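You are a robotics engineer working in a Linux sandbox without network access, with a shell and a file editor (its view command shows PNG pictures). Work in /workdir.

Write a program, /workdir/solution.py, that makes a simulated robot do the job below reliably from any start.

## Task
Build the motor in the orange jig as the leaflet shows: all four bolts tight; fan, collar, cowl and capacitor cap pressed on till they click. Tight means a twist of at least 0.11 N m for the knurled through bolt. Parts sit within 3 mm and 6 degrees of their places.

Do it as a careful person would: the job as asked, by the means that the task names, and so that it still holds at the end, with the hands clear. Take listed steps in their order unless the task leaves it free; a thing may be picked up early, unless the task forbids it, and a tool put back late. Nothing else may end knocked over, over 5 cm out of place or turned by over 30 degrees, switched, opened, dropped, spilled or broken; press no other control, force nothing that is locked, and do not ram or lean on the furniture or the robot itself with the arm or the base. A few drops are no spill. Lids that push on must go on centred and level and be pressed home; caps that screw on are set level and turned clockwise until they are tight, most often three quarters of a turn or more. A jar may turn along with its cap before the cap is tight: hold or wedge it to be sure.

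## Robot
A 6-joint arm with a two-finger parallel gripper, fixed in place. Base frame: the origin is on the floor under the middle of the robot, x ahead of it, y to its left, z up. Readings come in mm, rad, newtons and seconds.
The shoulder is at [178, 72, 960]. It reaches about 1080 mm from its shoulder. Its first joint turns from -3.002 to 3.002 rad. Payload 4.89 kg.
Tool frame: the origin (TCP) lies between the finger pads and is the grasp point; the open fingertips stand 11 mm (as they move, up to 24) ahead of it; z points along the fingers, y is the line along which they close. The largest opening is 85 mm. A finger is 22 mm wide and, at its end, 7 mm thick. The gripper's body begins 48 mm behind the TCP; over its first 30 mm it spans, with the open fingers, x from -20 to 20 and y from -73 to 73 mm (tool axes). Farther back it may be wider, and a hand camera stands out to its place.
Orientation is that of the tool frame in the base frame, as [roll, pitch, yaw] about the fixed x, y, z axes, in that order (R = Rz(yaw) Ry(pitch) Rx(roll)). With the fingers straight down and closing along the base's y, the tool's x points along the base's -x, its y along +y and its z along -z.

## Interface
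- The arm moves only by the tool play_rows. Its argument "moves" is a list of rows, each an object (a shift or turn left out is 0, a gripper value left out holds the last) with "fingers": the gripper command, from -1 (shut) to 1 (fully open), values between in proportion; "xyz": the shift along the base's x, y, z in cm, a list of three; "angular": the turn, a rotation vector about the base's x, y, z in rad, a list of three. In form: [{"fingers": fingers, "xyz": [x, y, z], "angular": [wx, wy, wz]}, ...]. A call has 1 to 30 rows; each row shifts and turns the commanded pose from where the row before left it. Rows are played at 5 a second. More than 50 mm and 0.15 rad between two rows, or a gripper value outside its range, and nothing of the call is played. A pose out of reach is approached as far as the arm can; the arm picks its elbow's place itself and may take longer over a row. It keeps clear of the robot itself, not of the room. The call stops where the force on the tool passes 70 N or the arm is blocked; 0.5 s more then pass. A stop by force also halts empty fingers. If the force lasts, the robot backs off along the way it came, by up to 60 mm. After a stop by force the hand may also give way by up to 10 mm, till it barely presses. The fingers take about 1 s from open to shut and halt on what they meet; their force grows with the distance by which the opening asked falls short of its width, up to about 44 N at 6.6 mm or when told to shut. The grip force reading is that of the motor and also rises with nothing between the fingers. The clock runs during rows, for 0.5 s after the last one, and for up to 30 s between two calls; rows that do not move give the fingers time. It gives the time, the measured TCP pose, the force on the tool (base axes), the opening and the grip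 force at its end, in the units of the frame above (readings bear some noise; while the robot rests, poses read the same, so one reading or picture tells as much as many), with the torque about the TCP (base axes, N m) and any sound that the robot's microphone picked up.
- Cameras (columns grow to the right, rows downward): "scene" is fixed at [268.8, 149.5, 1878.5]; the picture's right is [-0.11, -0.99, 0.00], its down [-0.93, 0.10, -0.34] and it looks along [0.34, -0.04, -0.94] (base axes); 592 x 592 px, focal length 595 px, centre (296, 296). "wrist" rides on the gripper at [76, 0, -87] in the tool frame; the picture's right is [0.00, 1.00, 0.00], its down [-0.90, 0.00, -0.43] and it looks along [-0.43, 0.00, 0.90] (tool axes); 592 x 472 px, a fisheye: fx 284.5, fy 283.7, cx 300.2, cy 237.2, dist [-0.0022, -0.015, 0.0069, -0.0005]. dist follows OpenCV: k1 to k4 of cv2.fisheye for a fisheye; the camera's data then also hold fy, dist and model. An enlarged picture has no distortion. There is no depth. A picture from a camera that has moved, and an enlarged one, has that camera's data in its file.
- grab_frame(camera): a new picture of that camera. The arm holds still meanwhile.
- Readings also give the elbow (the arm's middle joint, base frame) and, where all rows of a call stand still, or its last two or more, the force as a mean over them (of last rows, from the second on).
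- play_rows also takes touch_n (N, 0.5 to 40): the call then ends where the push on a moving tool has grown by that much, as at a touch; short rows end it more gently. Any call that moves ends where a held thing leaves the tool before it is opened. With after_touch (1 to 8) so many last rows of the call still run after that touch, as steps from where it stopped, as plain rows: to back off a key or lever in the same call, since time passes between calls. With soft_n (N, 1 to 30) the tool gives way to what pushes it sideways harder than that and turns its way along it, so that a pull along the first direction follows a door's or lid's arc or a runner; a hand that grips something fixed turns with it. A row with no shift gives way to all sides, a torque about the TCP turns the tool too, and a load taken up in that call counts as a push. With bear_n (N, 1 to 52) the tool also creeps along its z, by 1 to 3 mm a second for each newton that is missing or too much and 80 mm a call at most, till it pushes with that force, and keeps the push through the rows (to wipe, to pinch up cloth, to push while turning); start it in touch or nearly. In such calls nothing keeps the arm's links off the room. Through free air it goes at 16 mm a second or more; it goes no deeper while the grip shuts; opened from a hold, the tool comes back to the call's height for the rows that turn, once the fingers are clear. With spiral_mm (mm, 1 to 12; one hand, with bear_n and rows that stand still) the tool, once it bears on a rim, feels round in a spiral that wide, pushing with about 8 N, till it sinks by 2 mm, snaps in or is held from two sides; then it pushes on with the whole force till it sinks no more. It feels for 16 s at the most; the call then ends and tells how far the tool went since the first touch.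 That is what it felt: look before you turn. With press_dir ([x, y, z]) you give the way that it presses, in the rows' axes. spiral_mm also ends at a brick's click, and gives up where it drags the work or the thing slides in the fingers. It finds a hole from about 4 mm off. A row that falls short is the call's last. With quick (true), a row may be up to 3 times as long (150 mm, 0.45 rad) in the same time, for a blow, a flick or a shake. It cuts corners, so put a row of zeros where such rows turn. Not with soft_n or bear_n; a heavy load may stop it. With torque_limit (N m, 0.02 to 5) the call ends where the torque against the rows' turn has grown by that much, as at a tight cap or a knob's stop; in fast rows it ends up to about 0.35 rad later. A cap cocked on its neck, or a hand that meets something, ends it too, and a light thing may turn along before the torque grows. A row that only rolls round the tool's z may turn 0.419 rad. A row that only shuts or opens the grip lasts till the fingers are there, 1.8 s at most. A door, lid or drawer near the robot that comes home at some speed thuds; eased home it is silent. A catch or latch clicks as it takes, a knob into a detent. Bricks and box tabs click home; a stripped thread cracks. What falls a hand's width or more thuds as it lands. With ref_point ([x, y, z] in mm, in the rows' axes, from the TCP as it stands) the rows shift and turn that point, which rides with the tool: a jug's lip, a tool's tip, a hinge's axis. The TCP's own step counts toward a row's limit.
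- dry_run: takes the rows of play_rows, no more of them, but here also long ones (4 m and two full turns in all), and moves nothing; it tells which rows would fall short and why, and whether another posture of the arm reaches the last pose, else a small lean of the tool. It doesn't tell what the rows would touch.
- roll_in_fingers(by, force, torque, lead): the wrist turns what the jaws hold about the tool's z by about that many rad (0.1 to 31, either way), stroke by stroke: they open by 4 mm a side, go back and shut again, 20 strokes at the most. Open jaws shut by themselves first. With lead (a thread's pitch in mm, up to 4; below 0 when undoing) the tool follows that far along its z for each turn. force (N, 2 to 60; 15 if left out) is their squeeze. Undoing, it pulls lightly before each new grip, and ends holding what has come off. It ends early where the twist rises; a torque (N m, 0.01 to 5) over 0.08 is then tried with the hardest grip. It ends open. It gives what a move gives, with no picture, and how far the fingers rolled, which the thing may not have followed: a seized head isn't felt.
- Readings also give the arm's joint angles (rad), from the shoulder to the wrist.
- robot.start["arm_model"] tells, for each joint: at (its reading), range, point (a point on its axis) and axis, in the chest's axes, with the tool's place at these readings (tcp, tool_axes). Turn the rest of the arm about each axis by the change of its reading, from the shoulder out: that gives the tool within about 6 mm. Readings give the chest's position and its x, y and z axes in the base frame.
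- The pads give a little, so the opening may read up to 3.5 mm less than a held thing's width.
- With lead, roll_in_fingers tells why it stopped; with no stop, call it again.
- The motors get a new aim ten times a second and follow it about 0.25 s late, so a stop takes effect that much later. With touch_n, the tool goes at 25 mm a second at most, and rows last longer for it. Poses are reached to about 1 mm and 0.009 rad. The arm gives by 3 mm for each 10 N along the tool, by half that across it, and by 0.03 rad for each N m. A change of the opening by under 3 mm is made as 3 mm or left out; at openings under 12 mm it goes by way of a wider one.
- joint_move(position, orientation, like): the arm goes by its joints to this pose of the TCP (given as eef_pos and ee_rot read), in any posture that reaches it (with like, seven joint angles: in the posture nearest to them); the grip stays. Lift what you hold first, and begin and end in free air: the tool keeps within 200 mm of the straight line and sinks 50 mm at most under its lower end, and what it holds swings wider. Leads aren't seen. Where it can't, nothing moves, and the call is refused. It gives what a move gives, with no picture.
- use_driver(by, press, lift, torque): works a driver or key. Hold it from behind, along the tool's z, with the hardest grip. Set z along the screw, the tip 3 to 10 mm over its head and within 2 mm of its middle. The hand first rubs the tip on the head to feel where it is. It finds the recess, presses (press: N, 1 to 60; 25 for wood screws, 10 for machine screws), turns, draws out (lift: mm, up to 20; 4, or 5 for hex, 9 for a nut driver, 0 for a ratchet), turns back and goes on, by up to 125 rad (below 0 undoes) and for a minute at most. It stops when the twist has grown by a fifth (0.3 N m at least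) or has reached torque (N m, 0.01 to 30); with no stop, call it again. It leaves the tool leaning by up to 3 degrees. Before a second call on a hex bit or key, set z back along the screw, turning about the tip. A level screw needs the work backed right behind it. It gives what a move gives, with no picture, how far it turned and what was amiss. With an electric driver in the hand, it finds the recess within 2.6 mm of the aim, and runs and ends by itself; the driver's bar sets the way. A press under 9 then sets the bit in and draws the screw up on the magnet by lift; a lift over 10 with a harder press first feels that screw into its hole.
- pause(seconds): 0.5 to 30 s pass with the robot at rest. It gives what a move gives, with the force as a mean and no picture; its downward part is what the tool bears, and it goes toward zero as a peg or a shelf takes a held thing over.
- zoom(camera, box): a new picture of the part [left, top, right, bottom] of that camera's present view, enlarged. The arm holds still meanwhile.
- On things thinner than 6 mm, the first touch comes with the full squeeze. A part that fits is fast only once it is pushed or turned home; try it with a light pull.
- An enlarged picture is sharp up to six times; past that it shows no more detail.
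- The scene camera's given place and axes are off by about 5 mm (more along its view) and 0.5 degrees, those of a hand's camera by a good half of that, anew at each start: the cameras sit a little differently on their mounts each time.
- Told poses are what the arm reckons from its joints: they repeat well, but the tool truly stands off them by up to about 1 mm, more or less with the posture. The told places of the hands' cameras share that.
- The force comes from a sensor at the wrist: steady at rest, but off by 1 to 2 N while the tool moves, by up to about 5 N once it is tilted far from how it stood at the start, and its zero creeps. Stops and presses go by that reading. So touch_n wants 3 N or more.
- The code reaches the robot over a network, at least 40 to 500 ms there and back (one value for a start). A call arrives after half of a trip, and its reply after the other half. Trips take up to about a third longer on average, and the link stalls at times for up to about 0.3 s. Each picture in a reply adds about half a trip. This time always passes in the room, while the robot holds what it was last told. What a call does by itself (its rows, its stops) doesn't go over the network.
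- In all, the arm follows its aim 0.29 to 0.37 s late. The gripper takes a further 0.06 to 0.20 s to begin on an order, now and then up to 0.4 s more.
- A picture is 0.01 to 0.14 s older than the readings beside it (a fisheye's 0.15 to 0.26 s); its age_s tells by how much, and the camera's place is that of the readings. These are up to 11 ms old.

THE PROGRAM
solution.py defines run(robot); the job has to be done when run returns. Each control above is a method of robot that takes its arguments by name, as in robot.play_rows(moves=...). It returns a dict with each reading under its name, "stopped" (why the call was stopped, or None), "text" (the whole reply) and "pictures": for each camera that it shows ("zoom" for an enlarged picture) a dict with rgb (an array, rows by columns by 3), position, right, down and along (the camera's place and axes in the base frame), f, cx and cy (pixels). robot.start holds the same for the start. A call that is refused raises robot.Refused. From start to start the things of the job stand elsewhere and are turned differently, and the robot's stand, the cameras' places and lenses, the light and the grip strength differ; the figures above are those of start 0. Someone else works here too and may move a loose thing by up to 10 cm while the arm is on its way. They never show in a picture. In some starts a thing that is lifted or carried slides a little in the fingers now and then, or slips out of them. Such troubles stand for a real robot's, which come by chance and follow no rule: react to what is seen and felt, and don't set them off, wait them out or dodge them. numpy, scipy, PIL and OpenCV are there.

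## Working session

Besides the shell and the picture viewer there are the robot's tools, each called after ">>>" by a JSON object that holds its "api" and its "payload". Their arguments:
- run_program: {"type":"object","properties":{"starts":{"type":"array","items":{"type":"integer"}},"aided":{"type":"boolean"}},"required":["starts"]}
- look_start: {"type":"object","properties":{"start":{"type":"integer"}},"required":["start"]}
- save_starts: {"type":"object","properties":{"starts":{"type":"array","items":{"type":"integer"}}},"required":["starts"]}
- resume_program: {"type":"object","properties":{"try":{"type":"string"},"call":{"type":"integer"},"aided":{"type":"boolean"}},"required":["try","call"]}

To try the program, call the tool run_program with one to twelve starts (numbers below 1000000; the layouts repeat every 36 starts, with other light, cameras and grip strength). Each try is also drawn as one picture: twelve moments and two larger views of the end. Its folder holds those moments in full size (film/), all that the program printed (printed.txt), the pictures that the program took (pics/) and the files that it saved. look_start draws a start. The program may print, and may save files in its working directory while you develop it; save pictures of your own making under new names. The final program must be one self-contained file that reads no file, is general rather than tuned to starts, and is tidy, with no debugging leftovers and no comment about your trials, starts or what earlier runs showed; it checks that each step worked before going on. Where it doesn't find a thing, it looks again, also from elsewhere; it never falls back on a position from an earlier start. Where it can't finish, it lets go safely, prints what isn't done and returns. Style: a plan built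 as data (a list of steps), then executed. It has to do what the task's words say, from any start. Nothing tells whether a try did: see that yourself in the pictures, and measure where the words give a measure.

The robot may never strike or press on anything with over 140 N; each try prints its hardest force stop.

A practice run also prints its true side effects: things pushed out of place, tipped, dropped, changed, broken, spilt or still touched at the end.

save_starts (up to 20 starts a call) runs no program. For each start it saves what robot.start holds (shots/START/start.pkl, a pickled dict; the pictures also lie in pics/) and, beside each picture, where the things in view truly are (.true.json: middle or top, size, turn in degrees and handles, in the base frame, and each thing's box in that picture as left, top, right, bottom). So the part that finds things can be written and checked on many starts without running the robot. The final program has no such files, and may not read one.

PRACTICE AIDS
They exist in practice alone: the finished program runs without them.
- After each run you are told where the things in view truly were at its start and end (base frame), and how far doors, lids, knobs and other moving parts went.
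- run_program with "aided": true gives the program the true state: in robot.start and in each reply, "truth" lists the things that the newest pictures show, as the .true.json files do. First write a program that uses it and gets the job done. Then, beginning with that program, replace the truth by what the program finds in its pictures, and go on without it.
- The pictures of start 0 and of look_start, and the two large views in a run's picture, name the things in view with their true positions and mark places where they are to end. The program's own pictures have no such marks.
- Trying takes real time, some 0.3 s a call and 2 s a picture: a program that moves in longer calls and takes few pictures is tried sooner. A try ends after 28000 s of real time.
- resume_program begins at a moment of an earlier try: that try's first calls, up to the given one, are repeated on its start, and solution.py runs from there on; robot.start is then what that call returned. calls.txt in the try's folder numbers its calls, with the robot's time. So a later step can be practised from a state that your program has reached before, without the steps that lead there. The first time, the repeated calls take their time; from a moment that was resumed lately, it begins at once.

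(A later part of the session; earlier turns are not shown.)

```bash
cd /workdir; cat src/g_hands.py
```

```text
from f_eye import *  # dev

# ---------------------------------------------------------------- handling

# The pitches and offsets of grasps, the handiest first.
END_STYLES = [(0, 0), (0.25, 0), (-0.25, 0), (0, 4.5), (0, -4.5), (0.5, 0), (-0.5, 0), (0.25, 4), (-0.25, -4),
              (0.75, 0), (-0.75, 0)]
SIDE_STYLES = [(pitch, 0) for pitch in (0.785, 0.6, 0.95, 1.2, 1.5, -1.5, -1.2, -0.95, -0.7, 1.95, -1.95, 2.2, -2.2)]
PRESS_FORCES = (13, 21, 29, 37, 45, 52)
TURNS = np.arange(24) * np.pi / 12


def alike(shape, at):
    """The poses in which the shape looks as it does in this one."""
    return [at @ upright([0, 0, 0], yaw) for yaw in (np.arange(0, 6.28, shape.period) if shape.period else TURNS)]


def likeliest(misses):
    """Where to try for a hole next, after these places were tried in vain."""
    aims = grid(4, 0.33)
    odds = np.exp(-np.linalg.norm(aims, axis=1))
    for miss in misses:
        odds *= 1 - 0.9 * np.exp(-(np.linalg.norm(aims - miss, axis=1) / 1.2) ** 2)
    return aims[odds.argmax()]


class Hands:
    """Takes, carries and sets down the things on the bench."""

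    def __init__(self, arm, eye, bench):
        self.arm, self.eye, self.bench = arm, eye, bench
        self.held = self.grasp = self.in_hand = self.home = self.gripped = None

    # -- moving

    def within_reach(self, tool):
        inward = -unit((tool[:3, 3] - self.arm.shoulder) * [1, 1, 0])
        return next((near for near in (shifted(tool, d * inward) for d in range(0, 300, 4)) if self.arm.reaches(near)), tool)

    def lowest(self, way, balls, gap):
        """For each pose of the way, the least height of the tool that leaves this gap."""
        swept, others = carried(balls, way), self.bench.others(self.held)
        low = gap - self.bench.headroom(swept)
        high = low + 384

        def free(lift):
            return self.bench.room(swept + lift[:, None, None] * [0, 0, 1, 0], others, gap) >= gap

        high = np.where(free(low), low, high)
        for _ in range(6):
            middle = (low + high) / 2
            clear = free(middle)
            low, high = np.where(clear, low, middle), np.where(clear, middle, high)
        return high + [step[2, 3] for step in way]

    def travel(self, goal, opening=None):
        """Goes to the goal clear of everything. A part is carried low, and round things rather than over them."""
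        arm = self.arm
        balls = hand_balls(max(arm.opening, opening or 0), tip_ahead(min(arm.opening, opening or FULL_OPENING)))
        across = (goal[:3, 3] - arm.place) * [1, 1, 0]
        swing = np.linalg.norm(turn_vector(goal[:3, :3] @ arm.tool[:3, :3].T))
        straight = arm.way(goal, int(max(np.linalg.norm(across) / 18, 6 * swing, 2)))
        if self.held is None:
            height = max(self.lowest(straight, balls, 20).max(), arm.place[2], goal[2, 3])
            route = [self.within_reach(shifted(step, (height - step[2, 3]) * UP)) for step in straight]
        else:
            hull = apply(self.in_hand, self.held.shape.hull())
            balls = np.vstack([balls, np.c_[hull, np.zeros(len(hull))]])
            bulges = np.linalg.norm(across) * np.array([0, 0.15, -0.15, 0.3, -0.3, 0.5, -0.5])
            route = min((self.carry_route(straight, balls, bulge * unit(np.cross(UP, across))) for bulge in bulges),
                        key=lambda option: option[0])[1]
        arm.follow([route[:1], route[1:], [goal]], step=25 if self.held else 45, opening=opening)

    def carry_route(self, straight, balls, bulge):
        """The way, bent sideways by the bulge and following the heights of the things below: (cost, poses)."""
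        way = [shifted(step, np.sin(s) * bulge) for step, s in zip(straight, np.linspace(0, np.pi, len(straight)))]
        least = self.lowest(way, balls, 14)
        apart = np.abs(np.subtract.outer(*[np.arange(len(way))] * 2))
        heights = (least - 45 * np.maximum(apart - 1, 0)).max(1)
        way = [shifted(step, (height - step[2, 3]) * UP) for step, height in zip(way, heights)]
        route = [self.within_reach(step) for step in way]
        places = np.array([step[:3, 3] for step in route])
        astray = np.linalg.norm(places - [step[:3, 3] for step in way], axis=1) + 50 * ~self.bench.spans(places, 50)
        lengths = np.linalg.norm(np.gradient(places[:, :2], axis=0), axis=1)
        return (lengths * (self.bench.headroom(carried(balls, route)) + 20 + 10 * astray)).sum(), route

    def rise(self, by):
        self.arm.follow([[self.within_reach(shifted(self.arm.tool, by * UP))]], step=15)

    # -- looking

    def look_at(self, thing, margin):
        reach = max(thing.shape.radius, thing.shape.height / 2)
        return self.eye.look(thing.middle, reach + margin, self.bench.screens(thing, self.held))

    def locate(self, thing, span, propped=FLAT):
        """Measures afresh where a resting thing is; tells whether it was found within the span."""
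        view, shape = self.look_at(thing, span + 6), thing.shape
        at, share = best_fit([view], shape, search([view], shape, [thing.at], span), FLAT)
        if propped and share < 0.8:
            raised = search([view], shape, [shifted(thing.at, z * UP) for z in range(-2, 16, 2)], span, keep=3)
            other, better = best_fit([view], shape, raised, PROPPED)
            if better > max(share + 0.1, 0.62):
                at, share = other, better
        self.seen("locate", view, thing, at, share)  # dev
        thing.astray = share < (0.4 if shape.slender else 0.47)
        if not thing.astray:
            thing.at = at
        return not thing.astray

    def in_sight(self, thing):
        """Whether most of the thing can be seen from where the camera is."""
        eye, points = (self.arm.tool @ self.eye.mount)[:3, 3], thing.shape.edges[:, :3]
        screens = [(self.arm.tool, finger_solids(self.arm.opening)), *self.bench.screens(thing)]
        return screened(screens, apply(thing.at, points), eye).mean() < 0.4

    def check_hold(self, doubtful=False):
        """Measures afresh how the part sits in the fingers, in which it may have slid or turned. A picture tells
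        little of how far off a slender part is, so short of doubt that is taken to slide downward only."""
        thing, tool, shape = self.held, self.arm.tool, self.held.shape
        if abs(self.arm.opening - self.gripped) > 2.5:
            raise Trouble(f"the {thing.kind} has slipped in the fingers")
        earlier, thing.at = thing.at, tool @ self.in_hand
        view, axes = self.look_at(thing, 12), tool[:3, :3]
        at, share = fit([view], shape, thing.at, (0.3, 0.6, 0.15, 0.003, 0.002, 0.01), axes, (5, 3, 2))
        if share < 0.8:
            pads, best = apply(tool, [0, 0, tip_ahead(self.gripped) - 5]), share + 0.12
            lever = np.linalg.norm(apply(at, shape.edges[:, :3]) - pads, axis=1).max()
            guesses = [nudged(at, np.array([0, 0, 0, 0, tilt, 0]), pads, axes)
                       for tilt in np.linspace(-0.2, 0.2, 2 * int(0.13 * lever) + 3)]
            guesses += [at @ upright([0, 0, 0], twist) for twist in np.arange(-12, 13) * 0.03 if shape.period]
            if shape.slender and not doubtful and share > 0.35:
                ways, play = unit(UP + thing.at[:3, :3] @ earlier[2, :3])[None], 0.5
            else:
                ways, play = axes[:, [0, 2]].T, 2.0
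            for guess in search([view], shape, guesses, 10, ways, keep=4):
                slid, better = fit([view], shape, guess, play * np.array([1, 1, 1, 0.008, 0.02, 0.02]), axes)
                self.seen("hold-loose", view, thing, slid, better)  # dev
                if better - 0.5 * lean_of(inverse(thing.at) @ slid) > best:
                    at, share, best = slid, better, better
        self.seen("hold", view, thing, at, share)  # dev
        if share < min(0.25, 0.5 * view.edges_of(shape, at)[2]):
            raise Trouble(f"the {thing.kind} is not seen in the fingers")
        thing.at, self.in_hand = at, inverse(tool) @ at
        return view

    def drift(self, view, mark):
        """The shift by which a fixed thing seems off its place in this picture, from the arm's present posture."""
        view.screens = view.screens[:1] + self.bench.screens(mark)
        at, share = fit([view], mark.shape, mark.at, (1, 1, 0.2, 0.002, 0.002, 0.005), reaches=(6, 3, 2))
        self.seen("mark", view, mark, at, share)  # dev
        enough = np.clip(1.2 * view.edges_of(mark.shape, at)[2], 0.15, 0.5)
        return at @ inverse(mark.at) if share > enough else np.eye(4)

    # -- choosing a grasp

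    def needs_pinch(self, thing):
        """A thin part that lies flat can only be nipped by the pads' corners."""
        return thing.shape.height < 3 and not self.bench.on_rest(thing)

    def grasps(self, thing, pitch, aside):
        if thing.lying:
            return [Grasp(azimuth, pitch, *grip) for grip in SIDE_GRIPS[thing.kind] for azimuth in TURNS]
        width, height = END_GRIPS[thing.kind]
        if self.needs_pinch(thing):
            return [Grasp(azimuth, pitch, width, HEADROOM + 0.3, aside=3.5 * np.sign(pitch) * np.cos(pitch))
                    for azimuth in TURNS if abs(pitch) > 0.4]
        return [Grasp(azimuth, pitch, width, height, aside=aside) for azimuth in (TURNS[::12] if thing.kind == "stator" else TURNS)]

    def merit(self, grasp, at, others):
        """How good the grasp is with the part at this pose; below zero if it won't do."""
        tool = at @ grasp.hand
        if tilt_of(tool) > 1.2 or not self.arm.reaches(shifted(tool, 15 * UP)):
            return -1.0
        balls = carried(grasp.balls, [backed(tool, back) for back in (0, 15, 40, 80, 115)])
        gap = self.bench.room(balls, others, 6).min()
        shut = self.bench.room(carried(grasp.pads, [tool]), others, 1).min()
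        if gap < 0.7 or shut < 0 or self.bench.headroom(balls).min() < HEADROOM:
            return -1.0
        return gap + 9 - 3 * tilt_of(tool) - 0.2 * abs(grasp.aside) - 0.6 * abs(self.arm.roll(tool))

    def choose_grasp(self, thing, seats, release, others=None, suits=lambda grasp: True):
        """The best grasp that has room both where the part is and `release` over one of the seats, with that seat."""
        others, best = self.bench.others(thing) if others is None else others, (-np.inf, None, None)
        for style in SIDE_STYLES if thing.lying else END_STYLES:
            options = [(self.merit(grasp, thing.at, others), grasp) for grasp in self.grasps(thing, *style) if suits(grasp)]
            options = [(here - grasp.drawback - 5 * thing.in_vain.count(grasp.style), grasp)
                       for here, grasp in options if here > 0]
            for here, grasp in sorted(options, key=lambda option: -option[0])[:5 if thing.shape.period else 2]:
                there = [self.merit(grasp, shifted(seat, release * UP), others) for seat in seats]
                if max(there) > 0 and here + max(there) > best[0]:
                    best = here + max(there), grasp, seats[np.argmax(there)]
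            if best[0] > 24:
                break
        return best[1:]

    # -- taking and putting

    def standoff(self, thing, grasp):
        """How far back along its axis the tool is clear of the part."""
        tool = thing.at @ grasp.hand
        top = apply(thing.at, thing.shape.hull())[:, 2].max()
        return (top - carried(grasp.balls, [tool])[0, :, 2].min() + 8) / -tool[2, 2]

    def straddle(self, thing, grasp):
        """Brings the open fingers down on both sides of the part."""
        arm, back = self.arm, min(self.standoff(thing, grasp), 70)
        self.travel(self.within_reach(backed(thing.at @ grasp.hand, back + 45)), grasp.opening)
        if not self.locate(thing, 10):
            raise Trouble(f"the {thing.kind} is not where it was")
        arm.move(self.within_reach(backed(thing.at @ grasp.hand, back)), step=25)
        if self.in_sight(thing) and not self.locate(thing, 3):
            raise Trouble(f"the {thing.kind} is not where it was")
        tool = thing.at @ grasp.hand
        snug = grasp.opening - grasp.width < 3
        for aside in (0, 0.6, -0.6, 0, 1.2, -1.2) if snug else (0, 0):
            start = shifted(backed(tool, back), aside * tool[:3, 1])
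            arm.trim(start, 0.35 if snug else 0.7)
            touched = arm.feel((tool[2, 3] - arm.place[2]) / tool[2, 2] * tool[:3, 2], 7, 5)
            if not touched or arm.place[2] < tool[2, 3] + 2:
                return
            arm.move(start, step=10)
        thing.astray = True
        raise Trouble(f"the fingers met something beside the {thing.kind}")

    def take(self, thing, grasp):
        arm = self.arm
        self.straddle(thing, grasp)
        pinch = self.needs_pinch(thing)
        if pinch:
            arm.feel(-4 * UP, 3, 1)
            arm.set_opening(grasp.width + 2)
        arm.set_opening(grasp.width - 2 if pinch else 0)
        miss = inverse(arm.tool) @ thing.at @ grasp.hand
        if pinch:
            arm.shift(6 * UP, 3)
            arm.set_opening(0)
        if abs(arm.opening - grasp.width + 1) > 3:
            arm.set_opening(grasp.opening)
            thing.astray = True
            raise Trouble(f"the fingers missed the {thing.kind}")
        self.held, self.grasp, self.home, self.gripped, arm.loaded = thing, grasp, thing.at, arm.opening, True
        self.in_hand = pose(miss[:3, 3] * [1, 0, 1], turn(turn_vector(miss[:3, :3]) * [0, 1, 0])) @ inverse(grasp.hand)
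        self.rise(thing.socket + 14)
        self.check_hold()

    def over(self, seat, height):
        """The tool pose that holds the part this high over its seat."""
        return shifted(seat, height * UP) @ inverse(self.in_hand)

    def above(self, seat):
        """How high the held part is over its seat."""
        return (self.arm.tool @ self.in_hand)[2, 3] - seat[2, 3]

    def lower(self, seat, entry, release, mark=None):
        """Carries the part over its seat and lowers it to `release` or less, feeling for the way in below `entry`.
        `mark` is a thing that the seat belongs to and that is to be seen from there."""
        arm, misses = self.arm, []
        self.travel(self.over(seat, entry + 14))
        view = self.check_hold()
        if mark:
            seat = self.drift(view, mark) @ seat
        for attempt in range(14):
            start = shifted(self.over(seat, entry + 6), likeliest(misses))
            arm.move(start, step=12)
            arm.trim(start)
            arm.feel(-(entry + 8.5) * UP, 8 if self.grasp.width > 39 else 6, 3)
            self.note("lowered", self.above(seat), (arm.tool @ self.in_hand - seat)[:2, 3], arm.force)  # dev
            if self.above(seat) > release and attempt % 3 == 0:
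                self.check_hold(doubtful=attempt > 3)
            if self.above(seat) <= release:
                return
            misses.append((arm.tool @ self.in_hand - seat)[:3, 3] * [1, 1, 0])
            arm.shift((entry + 6 - self.above(seat)) * UP, 10)
        self.held.in_vain.append(self.grasp.style)
        raise Trouble(f"the {self.held.kind} does not go in")

    def release(self):
        self.held, self.arm.loaded = None, False
        self.arm.set_opening(self.grasp.opening)

    def let_go(self, seat):
        thing = self.held
        self.release()
        thing.at = seat
        self.arm.follow([[self.within_reach(backed(self.arm.tool, min(self.standoff(thing, self.grasp), 70) + 25))]], step=15)

    def press(self, thing, seat):
        """Pushes on the part's top with the fingertips, harder and harder, until it clicks."""
        arm, others, clicks = self.arm, self.bench.others(thing), self.arm.clicks
        grasp = max((Grasp(azimuth, 0, 11, thing.shape.height, play=0) for azimuth in TURNS),
                    key=lambda grasp: self.merit(grasp, seat, others))
        if self.merit(grasp, seat, others) < 0:
            raise Trouble(f"there is no room to press the {thing.kind}")
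        start = backed(seat @ grasp.hand, 18)
        self.travel(start, grasp.opening)
        arm.trim(start)
        arm.feel(-21 * UP, 5, 3)
        self.note("touched", arm.place[2] - start[2, 3] + 18)  # dev
        for force in PRESS_FORCES:
            if arm.clicks > clicks or arm.place[2] > start[2, 3] - 10:
                break
            arm.play([row()] * 4, bear_n=force)
            self.note("pressed", force, arm.place[2] - start[2, 3] + 18, arm.force)  # dev
        arm.shift(20 * UP, 10)
        self.rise(25)

    def put_back(self):
        """Sets the held part down where it came from; failing that, on an open place, by feel alone."""
        arm, thing = self.arm, self.held
        self.rise(20)
        try:
            self.lower(self.home, thing.socket + 30, max(thing.socket - 15, 0) or 45)
        except Dropped:
            raise
        except Trouble:
            at = arm.tool @ self.in_hand
            lowest = apply(at, thing.shape.hull())[:, 2].min()
            spot = self.bench.open_spots(thing, arm.shoulder)[0]
            self.travel(shifted(arm.tool, spot - [at[0, 3], at[1, 3], lowest - 50]))
            arm.feel(-70 * UP, 6, 4)
        self.let_go(arm.tool @ self.in_hand)

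    def withdraw(self):
        """After a trouble: puts back what is still held, and lifts the hand clear."""
        arm, thing = self.arm, self.held
        if thing:
            arm.rest(1.0)
            thing.at, thing.astray = arm.tool @ self.in_hand, True
            if arm.opening > max(self.gripped - 6, self.gripped / 2):
                self.put_back()
            else:
                self.release()
        self.rise(max(self.bench.table + 200 - arm.place[2], 30))
```

```bash
cd /workdir; cat src/i_job.py; cat devrun.py devsol.py build.py faults.json sm.sh
```

```text
from h_scout import *  # dev

# ---------------------------------------------------------------- the plan


@dataclass
class Step:
    """action: the method of Job that does it. A part's seat lies at `offset`, turned by `yaw`, in the frame of the
    step named by `on`. It can first meet something `entry` over its seat, and may be let go `release` over it."""
    action: str
    name: str
    kind: str = ""
    on: str = ""
    offset: tuple = (0, 0, 0)
    entry: float = 0.0
    release: float = 2.0
    yaw: float = 0.0
    mark: str = ""


PLAN = [
    Step("measure", "jig"),
    Step("survey", "parts"),
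    Step("clear", "room in the jig"),
    Step("place", "front shield", "front shield", "jig", (0, 0, 34), entry=7),
    Step("place", "front bearing", "bearing", "front shield", (0, 0, 13), entry=5, release=3.5),
    Step("place", "stator", "stator", "front shield", (0, 0, 8), entry=8, yaw=-QUARTER),
    Step("stand", "rotor upright in the rack", "rotor"),
    Step("place", "rotor", "rotor", "front shield", (0, 0, -27), entry=56, release=20, mark="stator"),
    Step("place", "sleeve", "sleeve", "rotor", (0, 0, 88), entry=70, release=22),
    Step("place", "rear bearing", "bearing", "rotor", (0, 0, 107), entry=51, release=6),
    Step("place", "washer", "washer", "rotor", (0, 0, 116), entry=42, release=6),
    Step("place", "rear shield", "rear shield", "stator", (0, 0, 68), entry=55),
    *(Step("place", f"bolt {k + 1}", "bolt", "rear shield", (*hole, -69.2), entry=78, release=20, mark="rear shield")
      for k, hole in enumerate(BOLT_HOLES)),
    *(Step("tighten", f"bolt {k} tight", on=f"bolt {k}") for k in (1, 3, 2, 4)),
    Step("press", "fan", "fan", "rear shield", (0, 0, 22.8), entry=32, release=5),
    Step("press", "collar", "collar", "rear shield", (0, 0, 45), entry=11, release=5),
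    Step("press", "cowl", "cowl", "rear shield", (0, 0, 2.8), entry=52, release=6, mark="rear shield"),
    Step("place", "capacitor", "capacitor", "stator", (*CUP, 9), entry=25, release=8),
    Step("press", "capacitor cap", "cap", "capacitor", (0, 0, 48), entry=8, release=3.5),
    Step("leave", "hands clear"),
]
TRIES = 7
# A bolt: the grip that clears the shaft, the twist (N m), the thread's pitch and its length (rad).
BOLT_GRIP, BOLT_TWIST, BOLT_PITCH, BOLT_THREAD = (14.8, 87), 0.18, 0.8, 8 * np.pi


class Job:
    """Carries out the steps of the plan; each can be tried again after a trouble."""

    def __init__(self, robot):
        self.arm = Arm(robot)
        self.eye = Eye(self.arm)
        self.bench = self.hands = self.scout = self.seat = None
        self.parts = {}

    def do(self, step):
        """Tries the step until it has worked; returns whether it did."""
        self.seat = None
        for attempt in range(TRIES):
            try:
                if attempt:
                    self.recover(step)
                getattr(self, step.action)(step)
                return True
            except (Trouble, self.arm.robot.Refused) as trouble:
                print(f"{step.name}: {trouble}")
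        return False

    def recover(self, step):
        if self.hands:
            self.hands.withdraw()
            for thing in [thing for thing in self.bench.things if thing.astray]:
                self.scout.find_again(thing, self.seat if thing is self.parts.get(step.name) else None)

    def give_up(self):
        """Puts down what is held and lifts the hand clear, as far as that can be done."""
        for _ in range(3 if self.hands else 0):
            try:
                return self.hands.withdraw()
            except (Trouble, self.arm.robot.Refused) as trouble:
                print(f"letting go: {trouble}")

    # -- getting ready

    def measure(self, step):
        self.bench = Bench(find_jig(self.arm, self.eye))
        self.hands = Hands(self.arm, self.eye, self.bench)
        self.scout = Scout(self.hands)
        self.scout.measure_jig()
        self.parts[step.name] = self.bench.one("jig")

    def survey(self, step):
        self.scout.survey()

    def clear(self, step):
        """The rotor may lie where the motor is to stand."""
        rotor = self.bench.one("rotor")
        if np.abs(apply(inverse(self.bench.frame) @ rotor.at, rotor.shape.hull())[:, :2]).max(1).min() < 75:
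            self.stand(step)

    def stand(self, step):
        """Stands the rotor in the rack's hole, long end up, where it can be taken from above."""
        hands, rotor, rack = self.hands, self.bench.one("rotor"), self.bench.one("rack")
        if not rotor.lying:
            return
        self.scout.go_and_see(rack.at[:3, 3], 230, yaw_of(self.bench.frame))
        hands.locate(rack, 4)
        rack.astray, self.parts[step.name] = False, rotor
        seats = alike(rotor.shape, rack.at @ pose([0, 0, RACK_FLOOR]))
        self.bring(rotor, seats, ROTOR_SOCKET, 25, lambda grasp: grasp.width > 40 and 0 < grasp.pitch < 1, rack)
        hands.let_go(self.seat)
        if not hands.locate(rotor, 3):
            raise Trouble("the rotor does not stand in the rack")
        rotor.socket = ROTOR_SOCKET

    # -- moving parts

    def open_places(self, thing):
        """Poses on free parts of the table, from which the part is easy to take."""
        spots = self.bench.open_spots(thing, self.arm.shoulder)
        if thing.lying:
            return [on_its_side(thing.shape, spot, np.arctan2(*(spot - self.arm.shoulder)[1::-1]) + turned)
                    for spot in spots for turned in np.r_[TURNS[5:10], -TURNS[5:10]]]
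        return [upright(spot, yaw) for spot in spots for yaw in TURNS]

    def set_aside(self, thing, choose):
        """Moves a part to an open place, with a grasp from `choose`; returns whether there was one."""
        grasp, place = choose(thing, self.open_places(thing), 1.0)
        if grasp:
            self.hands.note("aside", thing.kind, grasp.pitch, grasp.width)  # dev
            self.hands.take(thing, grasp)
            self.hands.lower(place, 0.0, 6.0)
            self.hands.let_go(place)
            thing.socket = 0.0
            if not self.hands.locate(thing, 10):
                raise Trouble(f"the {thing.kind} did not stay where it was put")
        return bool(grasp)

    def make_room(self, thing, seats, release, suits=lambda grasp: True):
        """Chooses a grasp and a seat, and first sets aside the loose parts that would be in the way."""
        hands, bench, ends = self.hands, self.bench, np.array([thing.middle, seats[0][:3, 3]])
        away = {other: np.linalg.norm(ends - other.middle, axis=1).min()
                for other in bench.others(thing) if other.loose and not other.socket}
        near = sorted((other for other in away if away[other] < 220), key=away.get)
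        for cleared in [[]] + [[other] for other in near[:5]] + [near]:
            grasp, seat = hands.choose_grasp(thing, seats, release, bench.others(thing, *cleared), suits)
            if grasp and not cleared:
                return grasp, seat
            if grasp and all(self.set_aside(other, hands.choose_grasp) for other in cleared
                             if min(hands.merit(grasp, at, [other]) for at in (thing.at, shifted(seat, release * UP))) < 0):
                return hands.choose_grasp(thing, seats, release, bench.others(thing), suits)
        return None, None

    def bring(self, thing, seats, entry, release, suits=lambda grasp: True, mark=None):
        """Takes the part and lowers it onto one of the seats, by way of an open place if no grasp suits both."""
        grasp, seat = self.make_room(thing, seats, release, suits)
        if not grasp and not thing.socket and self.set_aside(thing, self.make_room):
            grasp, seat = self.make_room(thing, seats, release, suits)
        if not grasp:
            thing.astray = not thing.socket
            raise Trouble(f"there is no room to take the {thing.kind}")
        self.seat = seat
        self.hands.note("grasp", thing.kind, grasp.pitch, grasp.aside, grasp.width)  # dev
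        self.hands.take(thing, grasp)
        self.hands.lower(seat, entry, release, mark)

    # -- assembling

    def part_and_seats(self, step):
        if step.name not in self.parts:
            free = [thing for thing in self.bench.all(step.kind) if thing.loose]
            self.parts[step.name] = min(free, key=lambda thing: np.linalg.norm(thing.middle - self.bench.frame[:3, 3]))
        thing = self.parts[step.name]
        return thing, alike(thing.shape, self.parts[step.on].at @ upright(step.offset, step.yaw))

    @staticmethod
    def sits(thing, seat, proud=0.0):
        """Whether the part was last seen on this seat, or no more than `proud` over it."""
        x, y, z = (thing.at - seat)[:3, 3]
        turned = wrap(yaw_of(thing.at) - yaw_of(seat), thing.shape.period) if thing.shape.period else 0.0
        slack = 3.0 if thing.shape.slender else 1.6
        level_enough = lean_of(thing.at) < min(0.07, 2 / thing.shape.radius)
        return np.hypot(x, y) < 2.4 and -slack < z < slack + proud and level_enough and abs(turned) < 0.07

    def accept(self, thing, seat):
        """Checks that the part sits on its seat, and notes where exactly."""
        if not self.sits(thing, seat):
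            self.hands.note("askew", (thing.at - seat)[:3, 3], lean_of(thing.at))  # dev
            raise Trouble(f"the {thing.kind} does not sit right")
        yaw = yaw_of(seat) + (wrap(yaw_of(thing.at) - yaw_of(seat), thing.shape.period) if thing.shape.period else 0.0)
        thing.at, thing.loose = upright(np.r_[thing.middle[:2], seat[2, 3]], yaw), False

    def put_on(self, thing, seats, step):
        self.bring(thing, seats, step.entry, step.release, mark=self.parts.get(step.mark))
        felt_home = abs(self.hands.above(self.seat)) < 2.2
        self.hands.let_go(self.seat)
        thing.socket = step.entry
        if not (felt_home and self.hands.locate(thing, 3) or self.hands.locate(thing, 3, PROPPED)):
            raise Trouble(f"the {thing.kind} is not on its seat")

    def place(self, step):
        thing, seats = self.part_and_seats(step)
        if thing.kind == "rotor":
            self.stand(step)
        if not self.sits(thing, seats[0]):
            self.put_on(thing, seats, step)
        self.accept(thing, seats[0])

    def tighten(self, step):
        """Rolls the bolt's head between the fingers until its thread is used up and the twist is reached."""
        arm, hands, bolt = self.arm, self.hands, self.parts[step.on]
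        bolt.at = upright(bolt.at[:3, 3], np.arctan2(*(bolt.middle - arm.shoulder)[1::-1]))
        hands.straddle(bolt, Grasp(0.0, 0.0, *BOLT_GRIP))
        for _ in range(4):
            reply = arm.note(arm.robot.roll_in_fingers(by=31, force=15, torque=BOLT_TWIST, lead=BOLT_PITCH))
            turned = min(reply.get("fingers rolled", 0.0), BOLT_THREAD - bolt.turned)
            bolt.at, bolt.turned = shifted(bolt.at, -BOLT_PITCH * turned / (2 * np.pi) * UP), bolt.turned + turned
            if reply["stopped"]:
                break
        hands.rise(40)
        if "torque asked" not in (reply["stopped"] or ""):
            raise Trouble("the bolt does not come tight")
        if bolt.turned < 0.75 * BOLT_THREAD:
            raise Trouble("the bolt binds before its head is down")

    def press(self, step):
        """Puts the part on, and presses it until it has clicked."""
        arm, hands = self.arm, self.hands
        thing, seats = self.part_and_seats(step)
        clicks = sum(earlier.action == "press" for earlier in PLAN[:PLAN.index(step) + 1])
        if arm.clicks < clicks:
            self.put_on(thing, seats, step)
            if not self.sits(thing, seats[0], step.release):
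                raise Trouble(f"the {thing.kind} does not sit right")
        if arm.clicks < clicks:
            hands.press(thing, self.seat)
        if arm.clicks < clicks:
            raise Trouble(f"the {thing.kind} does not click")
        thing.at = self.seat  # dev
        hands.locate(thing, 3, PROPPED)  # dev
        hands.note("FINAL", (thing.at - self.seat)[:3, 3])  # dev
        thing.at, thing.loose, thing.astray = self.seat, False, False

    def leave(self, step):
        self.hands.rise(80)


def run(robot):
    job = Job(robot)
    for done, step in enumerate(PLAN):
        print_step(job, step)  # dev
        if not job.do(step):
            job.give_up()
            print("Not done: " + ", ".join(step.name for step in PLAN[done:]))
            return
    print("The motor is built.")
"""dev harness: counts calls, keeps overlays, logs"""
import os,pickle,time,sys,builtins,traceback
from dev import *
import i_job
cv2.setNumThreads(1)
def log(*a):
    with open('log.txt','a') as f: builtins.print(*[np.round(x,2) if isinstance(x,(float,np.floating)) else x for x in a],file=f)
class Counted:
    def __init__(self,robot,n=0): self.r=robot; self.n=n; self.start=robot.start; self.truth=[]
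    def __getattr__(self,name):
        f=getattr(self.r,name)
        if not callable(f) or isinstance(f,type): return f
        def call(**k):
            self.n+=1; out=f(**k)
            if out.get('truth'):
                self.truth=out['truth']; watch(self,out['truth'])
            if name not in('zoom','grab_frame'):
                odd={a:b for a,b in out.items() if a not in ('pictures','text','truth','clock','eef_pos','ee_rot','wrist_torque','grasp_force','joint angles','elbow','chest position','chest axes','stopped','wrist_force','width','mean force') and 'allow' not in a}
                log('      #%d %.0fs %s %s'%(self.n,out['clock'],name[:5],{a:b for a,b in k.items() if a!='moves'} or ''),np.round(out['eef_pos'],1),'F',out['wrist_force'],'w',out['width'],odd or '',(out['stopped'] or '')[:70])
            return out
        return call
def true_error(truth,thing,at):
    mid=apply(at,[11.5*(thing.kind=='stator'),0,thing.shape.height/2])
    c=[t for t in truth if NAMES.get(t['name'])==thing.kind]
    if not c: return ''
    t=min(c,key=lambda t:np.linalg.norm(mid-t['centre']))
    return 'ERR %s tilt %s'%((mid-t['centre']).round(1),t.get('tilt'))
def seen(self,what,view,thing,at,share):
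    n=self.arm.robot.n
    log(f'   #{n} {what} {thing.kind}: moved',at[:3,3]-thing.at[:3,3],np.degrees(turn_vector(at[:3,:3]@thing.at[:3,:3].T)).round(1),'share %.2f'%share,'at',(at[:3,3]-self.bench.table*UP).round(1),true_error(self.arm.robot.truth,thing,at) if what!='hold-loose' else '')
    if what!='hold-loose' and (what!='scan' or share>.45): cv2.imwrite(f'o_{n:03d}_{what}_{thing.kind.replace(" ","_")}_{id(view)%97}.jpg',draw(view,thing.shape,at),[1,88])
    if what in('hold','locate','size') and share<.62:
        os.makedirs('v',exist_ok=True)
        pickle.dump((cv2.imencode('.png',view.rgb)[1],view.f,view.centre,view.camera,view.screens,thing.kind,thing.at,at,self.arm.tool),open(f'v/{n:03d}_{what}.pkl','wb'))
def loadview(path):
    png,f,c,cam,scr,kind,at0,at,tool=pickle.load(open(path,'rb'))
    return View(dict(rgb=cv2.imdecode(png,1),f=f,cx=c[0]+.5,cy=c[1]+.5),cam,scr),kind,at0,at,tool
Hands.seen=seen
Hands.note=lambda self,*a: log('  ',*a)
T0=time.time()
def print_step(job,step):
    log(f'== {step.name} at call {job.arm.robot.n}, clock {job.arm.reply["clock"]}, real {time.time()-T0:.0f}, cpu {time.process_time():.0f}')
    NOW.update(job=job,step=step)
    r=job.arm.robot; job.arm.robot=None
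    os.makedirs('j',exist_ok=True); pickle.dump((job,r.n),open(f'j/{step.name.replace(" ","_")}.pkl','wb')); job.arm.robot=r
i_job.print_step=print_step
def both(*a): log('!!',*a); builtins.print(*a)
i_job.print=both
LAST={}; NOW={}
def watch(robot,truth):
    for t in truth:
        if t['name'] in('ball bearing','knurled through bolt'): continue
        c=np.array(t['centre'],float); old=LAST.get(t['name'])
        job=NOW.get('job'); step=NOW.get('step')
        if old is not None and np.linalg.norm(c-old[0])>4 and job and job.hands and NAMES.get(t['name'])!=step.kind and not(job.hands.held and job.hands.held.kind==NAMES.get(t['name'])):
            log('   ** moved',t['name'],old[0],'(call %d) ->'%old[1],c,'call',robot.n)
        LAST[t['name']]=c,robot.n
import json,re
m=re.search(r'start(\d+)',os.getcwd())
CONF=json.load(open('/workdir/faults.json')).get(m.group(1),{}) if m and os.path.exists('/workdir/faults.json') else {}
_travel,_play,_rise=Hands.travel,Arm.play,Hands.rise
def drop_at(self,share):
    def play(arm,rows,**o):
        Arm.play=_play; k=max(1,int(share*len(rows))); some=[dict(r) for r in rows[:k+2]]
        some[k-1]['fingers']=finger_command(min(self.gripped+14,85)); arm.loaded=False
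        arm.play(some); arm.set_opening(0); arm.loaded=True
        log('   ** dropped on purpose at',(arm.tool@self.in_hand)[:3,3]-self.bench.table*UP)
        raise Dropped('a part slipped out of the fingers')
    Arm.play=play
def due(self):
    step=NOW.get('step'); todo=CONF.get('drop',{}).get(step.name,[]) if step else []
    return todo if self.held and self.held.kind==step.kind else []
def travel(self,goal,opening=None):
    if due(self) and due(self)[0]>0: drop_at(self,due(self).pop(0))
    _travel(self,goal,opening)
def rise(self,by):
    if due(self) and due(self)[0]<0: drop_at(self,-due(self).pop(0))
    _rise(self,by)
Hands.travel,Hands.rise=travel,rise
if CONF.get('drop'): i_job.TRIES=10
def run(robot):
    i_job.PLAN[:]=[s for s in i_job.PLAN if not any(re.search(p,s.name) for p in CONF.get('skip',[]))]
    if CONF.get('until'): i_job.PLAN[:]=i_job.PLAN[:[s.name for s in i_job.PLAN].index(CONF['until'])+1]
    try: i_job.run(Counted(robot))
    except Exception as e:
        log(traceback.format_exc()); log('!! CRASH',repr(e)); builtins.print('CRASH',repr(e)[:100])
import os,sys; os.environ['OPENBLAS_NUM_THREADS']='1'; sys.path.insert(0,'/workdir')
from devrun import run
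"""Concatenates src/*.py into one self-contained file."""
import glob,re,sys
out=[open('/workdir/src/head.txt').read().rstrip('\n')]
for f in sorted(glob.glob('/workdir/src/[a-z]_*.py')):
    lines=[l for l in open(f).read().split('\n') if not l.rstrip().endswith('# dev')]
    out.append('\n'.join(lines).strip('\n'))
text=out[0]+'\n'+'\n\n\n'.join(out[1:])+'\n'
open(sys.argv[1] if len(sys.argv)>1 else '/workdir/solution.py','w').write(text)
{"4": {"skip": ["bolt|fan|collar|cowl"], "drop": {"sleeve": [0.5, 0.7, 0.3], "washer": [-0.9, 0.3, 0.3], "capacitor": [0.5, 0.3, 0.7]}}, 
"14": {"skip": ["bolt"], "drop": {"washer": [0.3, 0.2], "collar":[0.7, 0.5], "capacitor": [0.65, 0.4, -0.9], "capacitor cap": [0.6, 0.4]}}}
#!/bin/bash
# sm.sh RUN : troubles and progress of each try of a batch
for d in $(ls -d /workdir/runs/$1_start* | sort -V); do echo "--- $(basename $d): $(grep '^==' $d/log.txt | tail -1 | cut -c4-)"; awk '/^ *#[0-9]+ /{match($0,/#[0-9]+/); n=substr($0,RSTART,RLENGTH)} /^!!/{print "  " n " " substr($0,4,110)}' $d/log.txt | uniq -f1 -c | sed 's/^ *//' ; done
```

```bash
cd /workdir; grep -h ' size ' runs/03[2-9]_*/log.txt | awk '{k=$3; if($4!="moved") k=k" "$4; for(i=1;i<=NF;i++) if($i=="share") s=$(i+1); print k, s}' | uniq | sort | awk '{k=$0; sub(/ [0-9.]+$/,"",k); a[k]=a[k]" "$NF} END{for(k in a) print k, a[k]}'; echo; cat t29.py; ls data; cat rv.py
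```

```text
stator:  0.66 0.70 0.70 0.73 0.74 0.74 0.74 0.75 0.75 0.77 0.77 0.78 0.78 0.78 0.79 0.81 0.81 0.82 0.83 0.83 0.83 0.85 0.85 0.86 0.86 0.88 0.88 0.88 0.89 0.89 0.90 0.90 0.90 0.90 0.91 0.92 0.93 0.93 0.93 0.93 0.94 0.94 0.94 0.94 0.95 0.95 0.95 0.95 0.96 0.96
washer:  0.50 0.55 0.59 0.59 0.61 0.64 0.67 0.68 0.71 0.77
front shield:  0.59
capacitor:  0.49 0.57 0.61 0.61 0.62 0.65 0.67 0.68 0.69 0.79
bolt:  0.25 0.38 0.39 0.39 0.40 0.41 0.41 0.42 0.43 0.43 0.43 0.44 0.44 0.45 0.47 0.47 0.47 0.48 0.49 0.49 0.49 0.50 0.50 0.51 0.53 0.56
fan:  0.50
sleeve:  0.23 0.35 0.36 0.37 0.40 0.42 0.46 0.46 0.48 0.49 0.50 0.51 0.52 0.53 0.56 0.57 0.58 0.60 0.63 0.63 0.68 0.69 0.74 0.79 0.81 0.95
collar:  0.39 0.79
rotor:  0.13 0.17 0.19 0.44 0.48 0.53 0.53 0.54 0.54 0.54 0.55 0.56 0.56 0.56 0.57 0.57 0.57 0.58 0.58 0.59 0.59 0.60 0.61 0.61 0.62 0.63 0.63 0.63 0.64 0.64 0.64 0.64 0.65 0.65 0.65 0.66 0.66 0.67 0.67 0.67 0.67 0.68 0.68 0.69 0.69 0.71 0.71 0.71 0.71 0.71 0.72 0.72 0.73 0.74 0.75

import glob,re,collections,numpy as np
D=collections.defaultdict(list)
for f in glob.glob('runs/0[23][0-9]_start*/log.txt'):
    if int(f[5:8])<29: continue
    for l in open(f):
        if l.startswith('== room') : break
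        m=re.match(r'\s+#(\d+) scan (.*?): moved \[(.*?)\] .* share (\S+) at \[(.*?)\] ERR \[(.*?)\]',l)
        if m:
            err=np.linalg.norm(np.array(m[6].split(),float)); sh=float(m[4])
            D[m[2],bool(err<20)].append((sh,f[5:-8].replace('_start','/')+'#'+m[1]))
for k in sorted(D):
    v=sorted(D[k]); s=np.array([a for a,b in v])
    if k[1]: print(k,len(v),'pct',np.percentile(s,[0,10,25,50]).round(2))
    else: print(k,len(v),v[::-1][:5])
s11.pkl
s13.pkl
s16.pkl
s17.pkl
s2.pkl
s3.pkl
s6.pkl
s9.pkl
"""runview(run_dir, call) -> View with the calibrated camera; loadjob(run_dir, step)"""
import json,re,os
from devrun import *
def loadjob(run,step):
    job=pickle.load(open(f'/workdir/runs/{run}/j/{step}.pkl','rb'))[0]
    for t in job.bench.things if job.bench else []: t.__dict__.setdefault('turned',0.); t.__dict__.setdefault('in_vain',[])
    return job
def runview(run,call,screens=()):
    d=f'/workdir/runs/{run}'
    zooms=[int(l.split()[0]) for l in open(d+'/calls.txt') if 'zoom' in l]
    f=sorted(glob.glob(d+'/pics/*_zoom.json'),key=lambda p:int(os.path.basename(p).split('_')[0]))[zooms.index(call)]
    pic=json.load(open(f)); pic['rgb']=cv2.imread(f[:-4]+'png')[:,:,::-1].copy()
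    pos=None
    for l in open(d+'/log.txt'):
        m=re.match(r'\s+#(\d+) \d+s .*?\[\s*(\S+)\s+(\S+)\s+(\S+)\s*\] F .* w (\S+)',l)
        if m and int(m.group(1))<call: pos=[float(m.group(k)) for k in (2,3,4)]; w=float(m.group(5))
    j0=loadjob(run,'jig'); j1=loadjob(run,'parts')
    tool=pose(pos,told_pose(pic)[:3,:3]@j0.eye.mount[:3,:3].T)
    return View(pic,tool@j1.eye.mount,[(tool,finger_solids(w)),*screens])
```

```bash
cd /workdir; grep -n 'scan\|size\|^!!\|^==' runs/039_start127/log.txt | head -60 | cut -c1-200
```

```text
1:== jig at call 0, clock 0.0, real 0, cpu 1
11:== parts at call 16, clock 44.6, real 55, cpu 9
13:   #19 scan rack: moved [-0.04 -0.1   0.07] [-0. -0.  0.] share 1.00 at [ 760.  -342.2    0.1] 
14:   #20 scan rear shield: moved [ 0.12 -0.55 -0.02] [-0.  -0.  -0.1] share 0.68 at [597.7 -49.4  -0. ] ERR [  -3.3 -160.4    0.1] tilt 0
15:   #21 scan rear shield: moved [ 0.7  -2.55 -0.01] [-0.  -0.  -0.1] share 0.20 at [955.1  32.6  -0. ] ERR [354.1 -78.4   0.1] tilt 0
16:   #22 scan front shield: moved [0.19 0.64 0.03] [-0. -0.  0.] share 0.16 at [1011.  -367.5    0. ] ERR [ 412.  -319.5   -1.9] tilt 0
17:   #23 scan front shield: moved [1.98 2.86 0.04] [ 0.  -0.   1.3] share 0.21 at [1004.7  -50.2    0. ] ERR [405.7  -2.2  -1.8] tilt 0
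18:   #24 scan front shield: moved [-1.58 -3.26 -0.01] [ 0.  -0.   0.3] share 0.16 at [963.5  30.1  -0. ] ERR [364.5  78.1  -1.9] tilt 0
19:   #25 scan stator: moved [-0.03 -0.12 -0.09] [-0.  -0.   0.1] share 0.99 at [ 786.6 -105.1   -0.1] ERR [-1.1 -0.5 -0. ] tilt 0
20:   #26 scan fan: moved [-0.17 -0.08 -0.05] [-0.  0. -0.] share 0.40 at [ 547.4 -194.2   -0.1] ERR [-0.7 -1.2 -0.1] tilt 0
21:   #27 scan fan: moved [-0.06 -0.9  -0.02] [ 0. -0.  0.] share 0.27 at [ 929.  -336.5   -0. ] ERR [ 381.  -143.5   -0. ] tilt 0
22:   #28 scan fan: moved [0.17 0.49 0.05] [ 0. -0.  0.] share 0.16 at [ 904.1 -156.6    0. ] ERR [356.1  36.4   0. ] tilt 0
23:   #29 scan capacitor: moved [-0.02 -0.33 -0.01] [0. 0. 0.] share 0.28 at [ 758.1 -312.    -0. ] ERR [134.  139.    0.6] tilt 0
24:   #30 scan capacitor: moved [-0.54 -0.27  0.01] [-0.  0. -0.] share 0.30 at [ 844.8 -426.9    0. ] ERR [220.8  24.1   0.6] tilt 0
25:   #31 scan capacitor: moved [-0.19 -0.57 -0.05] [ 0.  0. -0.] share 0.25 at [ 845.1 -427.1   -0. ] ERR [221.1  23.9   0.6] tilt 0
26:   #32 scan rotor: moved [-0.26 -1.49 -0.23] [-0.1 -0.3 -1.1] share 0.84 at [ 713.4 -287.5   20.2] ERR [ 0.7 -0.6 -0.2] tilt 90
27:   #33 scan bearing: moved [-0.16 -0.38 -0.02] [ 0. -0.  0.] share 1.00 at [ 686.1 -405.4   -0. ] ERR [ 0.1 -0.4  0.6] tilt 0
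28:   #34 scan bearing: moved [-0.16 -0.32 -0.03] [ 0. -0.  0.] share 0.99 at [ 657.  -522.5   -0. ] ERR [ 1.  -0.5  0.6] tilt 0
29:   #35 scan sleeve: moved [ 0.   -0.19  0.03] [ 0.  0. -0.] share 0.92 at [ 692.4 -254.6    0. ] ERR [-0.6 -0.6  0.6] tilt 0
30:   #36 scan cap: moved [-0.08 -0.26 -0.04] [-0.  0.  0.] share 0.38 at [ 610.6 -467.7   -0.1] 
31:   #37 scan cap: moved [-0.36 -0.07 -0.07] [0. 0. 0.] share 0.97 at [ 856.1 -438.6   -0.1] 
32:   #38 scan collar: moved [-0.06 -0.13  0.  ] [-0. -0. -0.] share 0.99 at [ 631.5 -367.3    0. ] ERR [ 0.5 -0.3  0.6] tilt 0
36:   #44 size stator: moved [ 0.92  0.22 -0.26] [-0. -0. -0.] share 0.90 at [ 787.5 -104.9   -0.4] ERR [-0.2 -0.3 -0.3] tilt 0
37:   #44 size stator: moved [ 0.92  0.22 -0.26] [-0. -0. -0.] share 0.90 at [ 787.5 -104.9   -0.4] ERR [-0.2 -0.3 -0.3] tilt 0
38:   #44 size stator: moved [ 0.92  0.22 -0.26] [-0. -0. -0.] share 0.90 at [ 787.5 -104.9   -0.4] ERR [-0.2 -0.3 -0.3] tilt 0
42:   #50 size rotor: moved [-0.03  0.54  0.23] [0.1 0.3 0. ] share 0.73 at [ 713.4 -287.    20.4] ERR [ 0.7 -0.   0.5] tilt 90
43:   #50 size rotor: moved [-0.03  0.54  0.23] [0.1 0.3 0. ] share 0.73 at [ 713.4 -287.    20.4] ERR [ 0.7 -0.   0.5] tilt 90
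44:   #50 size rotor: moved [-0.03  0.54  0.23] [0.1 0.3 0. ] share 0.73 at [ 713.4 -287.    20.4] ERR [ 0.7 -0.   0.5] tilt 90
46:   #53 scan front shield: moved [-0.14 -0.1   0.03] [ 0. -0.  0.] share 0.44 at [600.5 110.3   0.1] ERR [  1.5 158.3  -1.8] tilt 0
47:   #54 scan front shield: moved [-0.72 -0.06 -0.09] [ 0.1  0.  -0.2] share 0.22 at [ 913.6 -296.2   -0.1] ERR [ 314.6 -248.2   -2. ] tilt 0
48:   #55 scan front shield: moved [-1.07  2.   -0.02] [-0.  0. -0.] share 0.25 at [ 952.1 -361.4   -0. ] ERR [ 353.1 -313.4   -1.9] tilt 0
49:   #56 scan cowl: moved [-0.02 -0.15 -0.05] [-0.  -0.   0.1] share 0.99 at [850.5 152.9  -0.1] ERR [-0.5 -1.1 -0.2] tilt 0
50:   #57 scan fan: moved [-0.07 -0.17 -0.02] [-0.  0. -0.] share 0.98 at [ 548.2 -194.5    0. ] ERR [ 0.2 -1.5  0. ] tilt 0
51:   #58 scan capacitor: moved [ 0.05 -0.22 -0.02] [-0. -0.  0.] share 0.39 at [744.1 -57.2  -0. ] ERR [120.1 393.8   0.6] tilt 0
52:   #59 scan capacitor: moved [0.54 0.47 0.01] [-0.  0. -0.] share 0.35 at [ 644.6 -259.7    0. ] ERR [ 20.6 191.3   0.6] tilt 0
53:   #60 scan capacitor: moved [-0.69  1.45  0.01] [-0.  0. -0.] share 0.13 at [879.5   8.3   0. ] ERR [255.5 459.3   0.6] tilt 0
55:   #63 scan front shield: moved [-0.   -0.09 -0.08] [ 0. -0.  0.] share 0.51 at [601.5 110.5  -0.1] ERR [  2.5 158.5  -2. ] tilt 0
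56:   #64 scan capacitor: moved [-2.65  0.47 -0.01] [ 0. -0.  0.] share 0.22 at [815.6 -58.1  -0. ] ERR [191.6 392.9   0.6] tilt 0
57:   #65 scan capacitor: moved [ 0.13 -2.23 -0.  ] [-0. -0. -0.] share 0.39 at [746.5 -45.8  -0. ] ERR [122.5 405.2   0.6] tilt 0
58:   #66 scan capacitor: moved [ 0.36  0.69 -0.  ] [-0.  0.  0.] share 0.17 at [881.1  42.3  -0. ] ERR [257.1 493.3   0.6] tilt 0
60:   #69 scan front shield: moved [-0.72 -0.06  0.16] [-0.   0.   0.1] share 0.39 at [601.6 111.    0.2] ERR [  2.6 159.   -1.7] tilt 0
61:   #70 scan front shield: moved [-3.39 -0.81  0.03] [ 0.  -0.   0.2] share 0.17 at [632.5 -45.4   0. ] ERR [33.5  2.6 -1.9] tilt 0
62:   #71 scan capacitor: moved [ 0.61 -1.98 -0.02] [-0.  0.  0.] share 0.36 at [733.4 -41.3   0. ] ERR [109.4 409.7   0.6] tilt 0
63:   #72 scan capacitor: moved [-2.71 -2.43 -0.  ] [-0.  0.  0.] share 0.18 at [565.2 -46.3   0. ] ERR [-58.8 404.7   0.6] tilt 0
64:   #73 scan capacitor: moved [-2.47  0.51 -0.01] [ 0.1 -0.   0. ] share 0.13 at [600.6 163.9  -0. ] ERR [-23.4 614.8   0.6] tilt 0
66:   #76 scan front shield: moved [-0.43 -1.   -0.13] [-0.  0.  0.] share 0.46 at [600.4 110.8  -0.1] ERR [  1.4 158.8  -2. ] tilt 0
67:   #77 scan front shield: moved [-0.94 -0.05  0.02] [ 0.   0.  -0.5] share 0.15 at [615.7 -94.2   0. ] ERR [ 16.7 -46.2  -1.9] tilt 0
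68:   #78 scan capacitor: moved [-1.17  0.04  0.02] [-0. -0.  0.] share 0.28 at [ 817.5 -396.4    0. ] ERR [193.4  54.6   0.6] tilt 0
69:   #79 scan capacitor: moved [-0.24 -2.51 -0.03] [-0. -0. -0.] share 0.26 at [ 634.6 -265.    -0. ] ERR [ 10.6 186.    0.6] tilt 0
70:   #80 scan capacitor: moved [ 0.61  2.51 -0.01] [-0.  0.  0.] share 0.15 at [ 847.  -129.5   -0. ] ERR [223.  321.5   0.6] tilt 0
72:   #83 scan front shield: moved [-0.67 -0.13 -0.11] [-0.   0.   0.2] share 0.12 at [559.4 -50.9  -0.1] ERR [-39.6  -2.9  -2. ] tilt 0
73:   #84 scan capacitor: moved [-0.42  0.04  0.02] [ 0.  0. -0.] share 0.92 at [ 624.  -451.4    0. ] ERR [ 0.  -0.4  0.6] tilt 0
74:   #85 scan washer: moved [-0.3   0.    0.04] [-0. -0. -0.] share 0.89 at [ 507.  -494.7   14. ] ERR [ 1.  -0.7  0.1] tilt 0
78:   #90 scan front shield: moved [ 0.25 -1.55 -0.01] [-0.   0.  -0.4] share 0.23 at [ 893.5 -353.8   -0. ] ERR [ 294.5 -305.8   -1.9] tilt 0
80:   #93 scan front shield: moved [-3.98  4.    0.05] [0.  0.  0.3] share 0.58 at [599.5 110.8   0.1] ERR [  0.5 158.8  -1.8] tilt 0
81:   #94 scan front shield: moved [ 22.72 -53.08  32.43] [-22.5 -12.8   1.1] share 0.33 at [647.1  16.9  32.4] ERR [46.6 67.5 29.8] tilt 0
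82:   #95 scan front shield: moved [ 0.4  -0.8   0.03] [-0.   0.   0.9] share 0.08 at [594.7 157.6   0. ] ERR [ -4.3 205.6  -1.9] tilt 0
84:   #98 scan front shield: moved [ 0.03 -0.24  0.04] [-0.   0.   0.1] share 0.52 at [600.5 110.7   0. ] ERR [  1.5 158.7  -1.9] tilt 0
86:   #101 scan front shield: moved [ 0.13 -0.18 -0.06] [ 0.  -0.   0.1] share 0.48 at [601.3 110.6  -0.1] ERR [  2.3 158.6  -2. ] tilt 0
88:   #104 scan front shield: moved [-0.17  0.02  0.23] [-0.   0.   0.1] share 0.44 at [601.5 110.9   0.3] ERR [  2.5 158.9  -1.6] tilt 0
```

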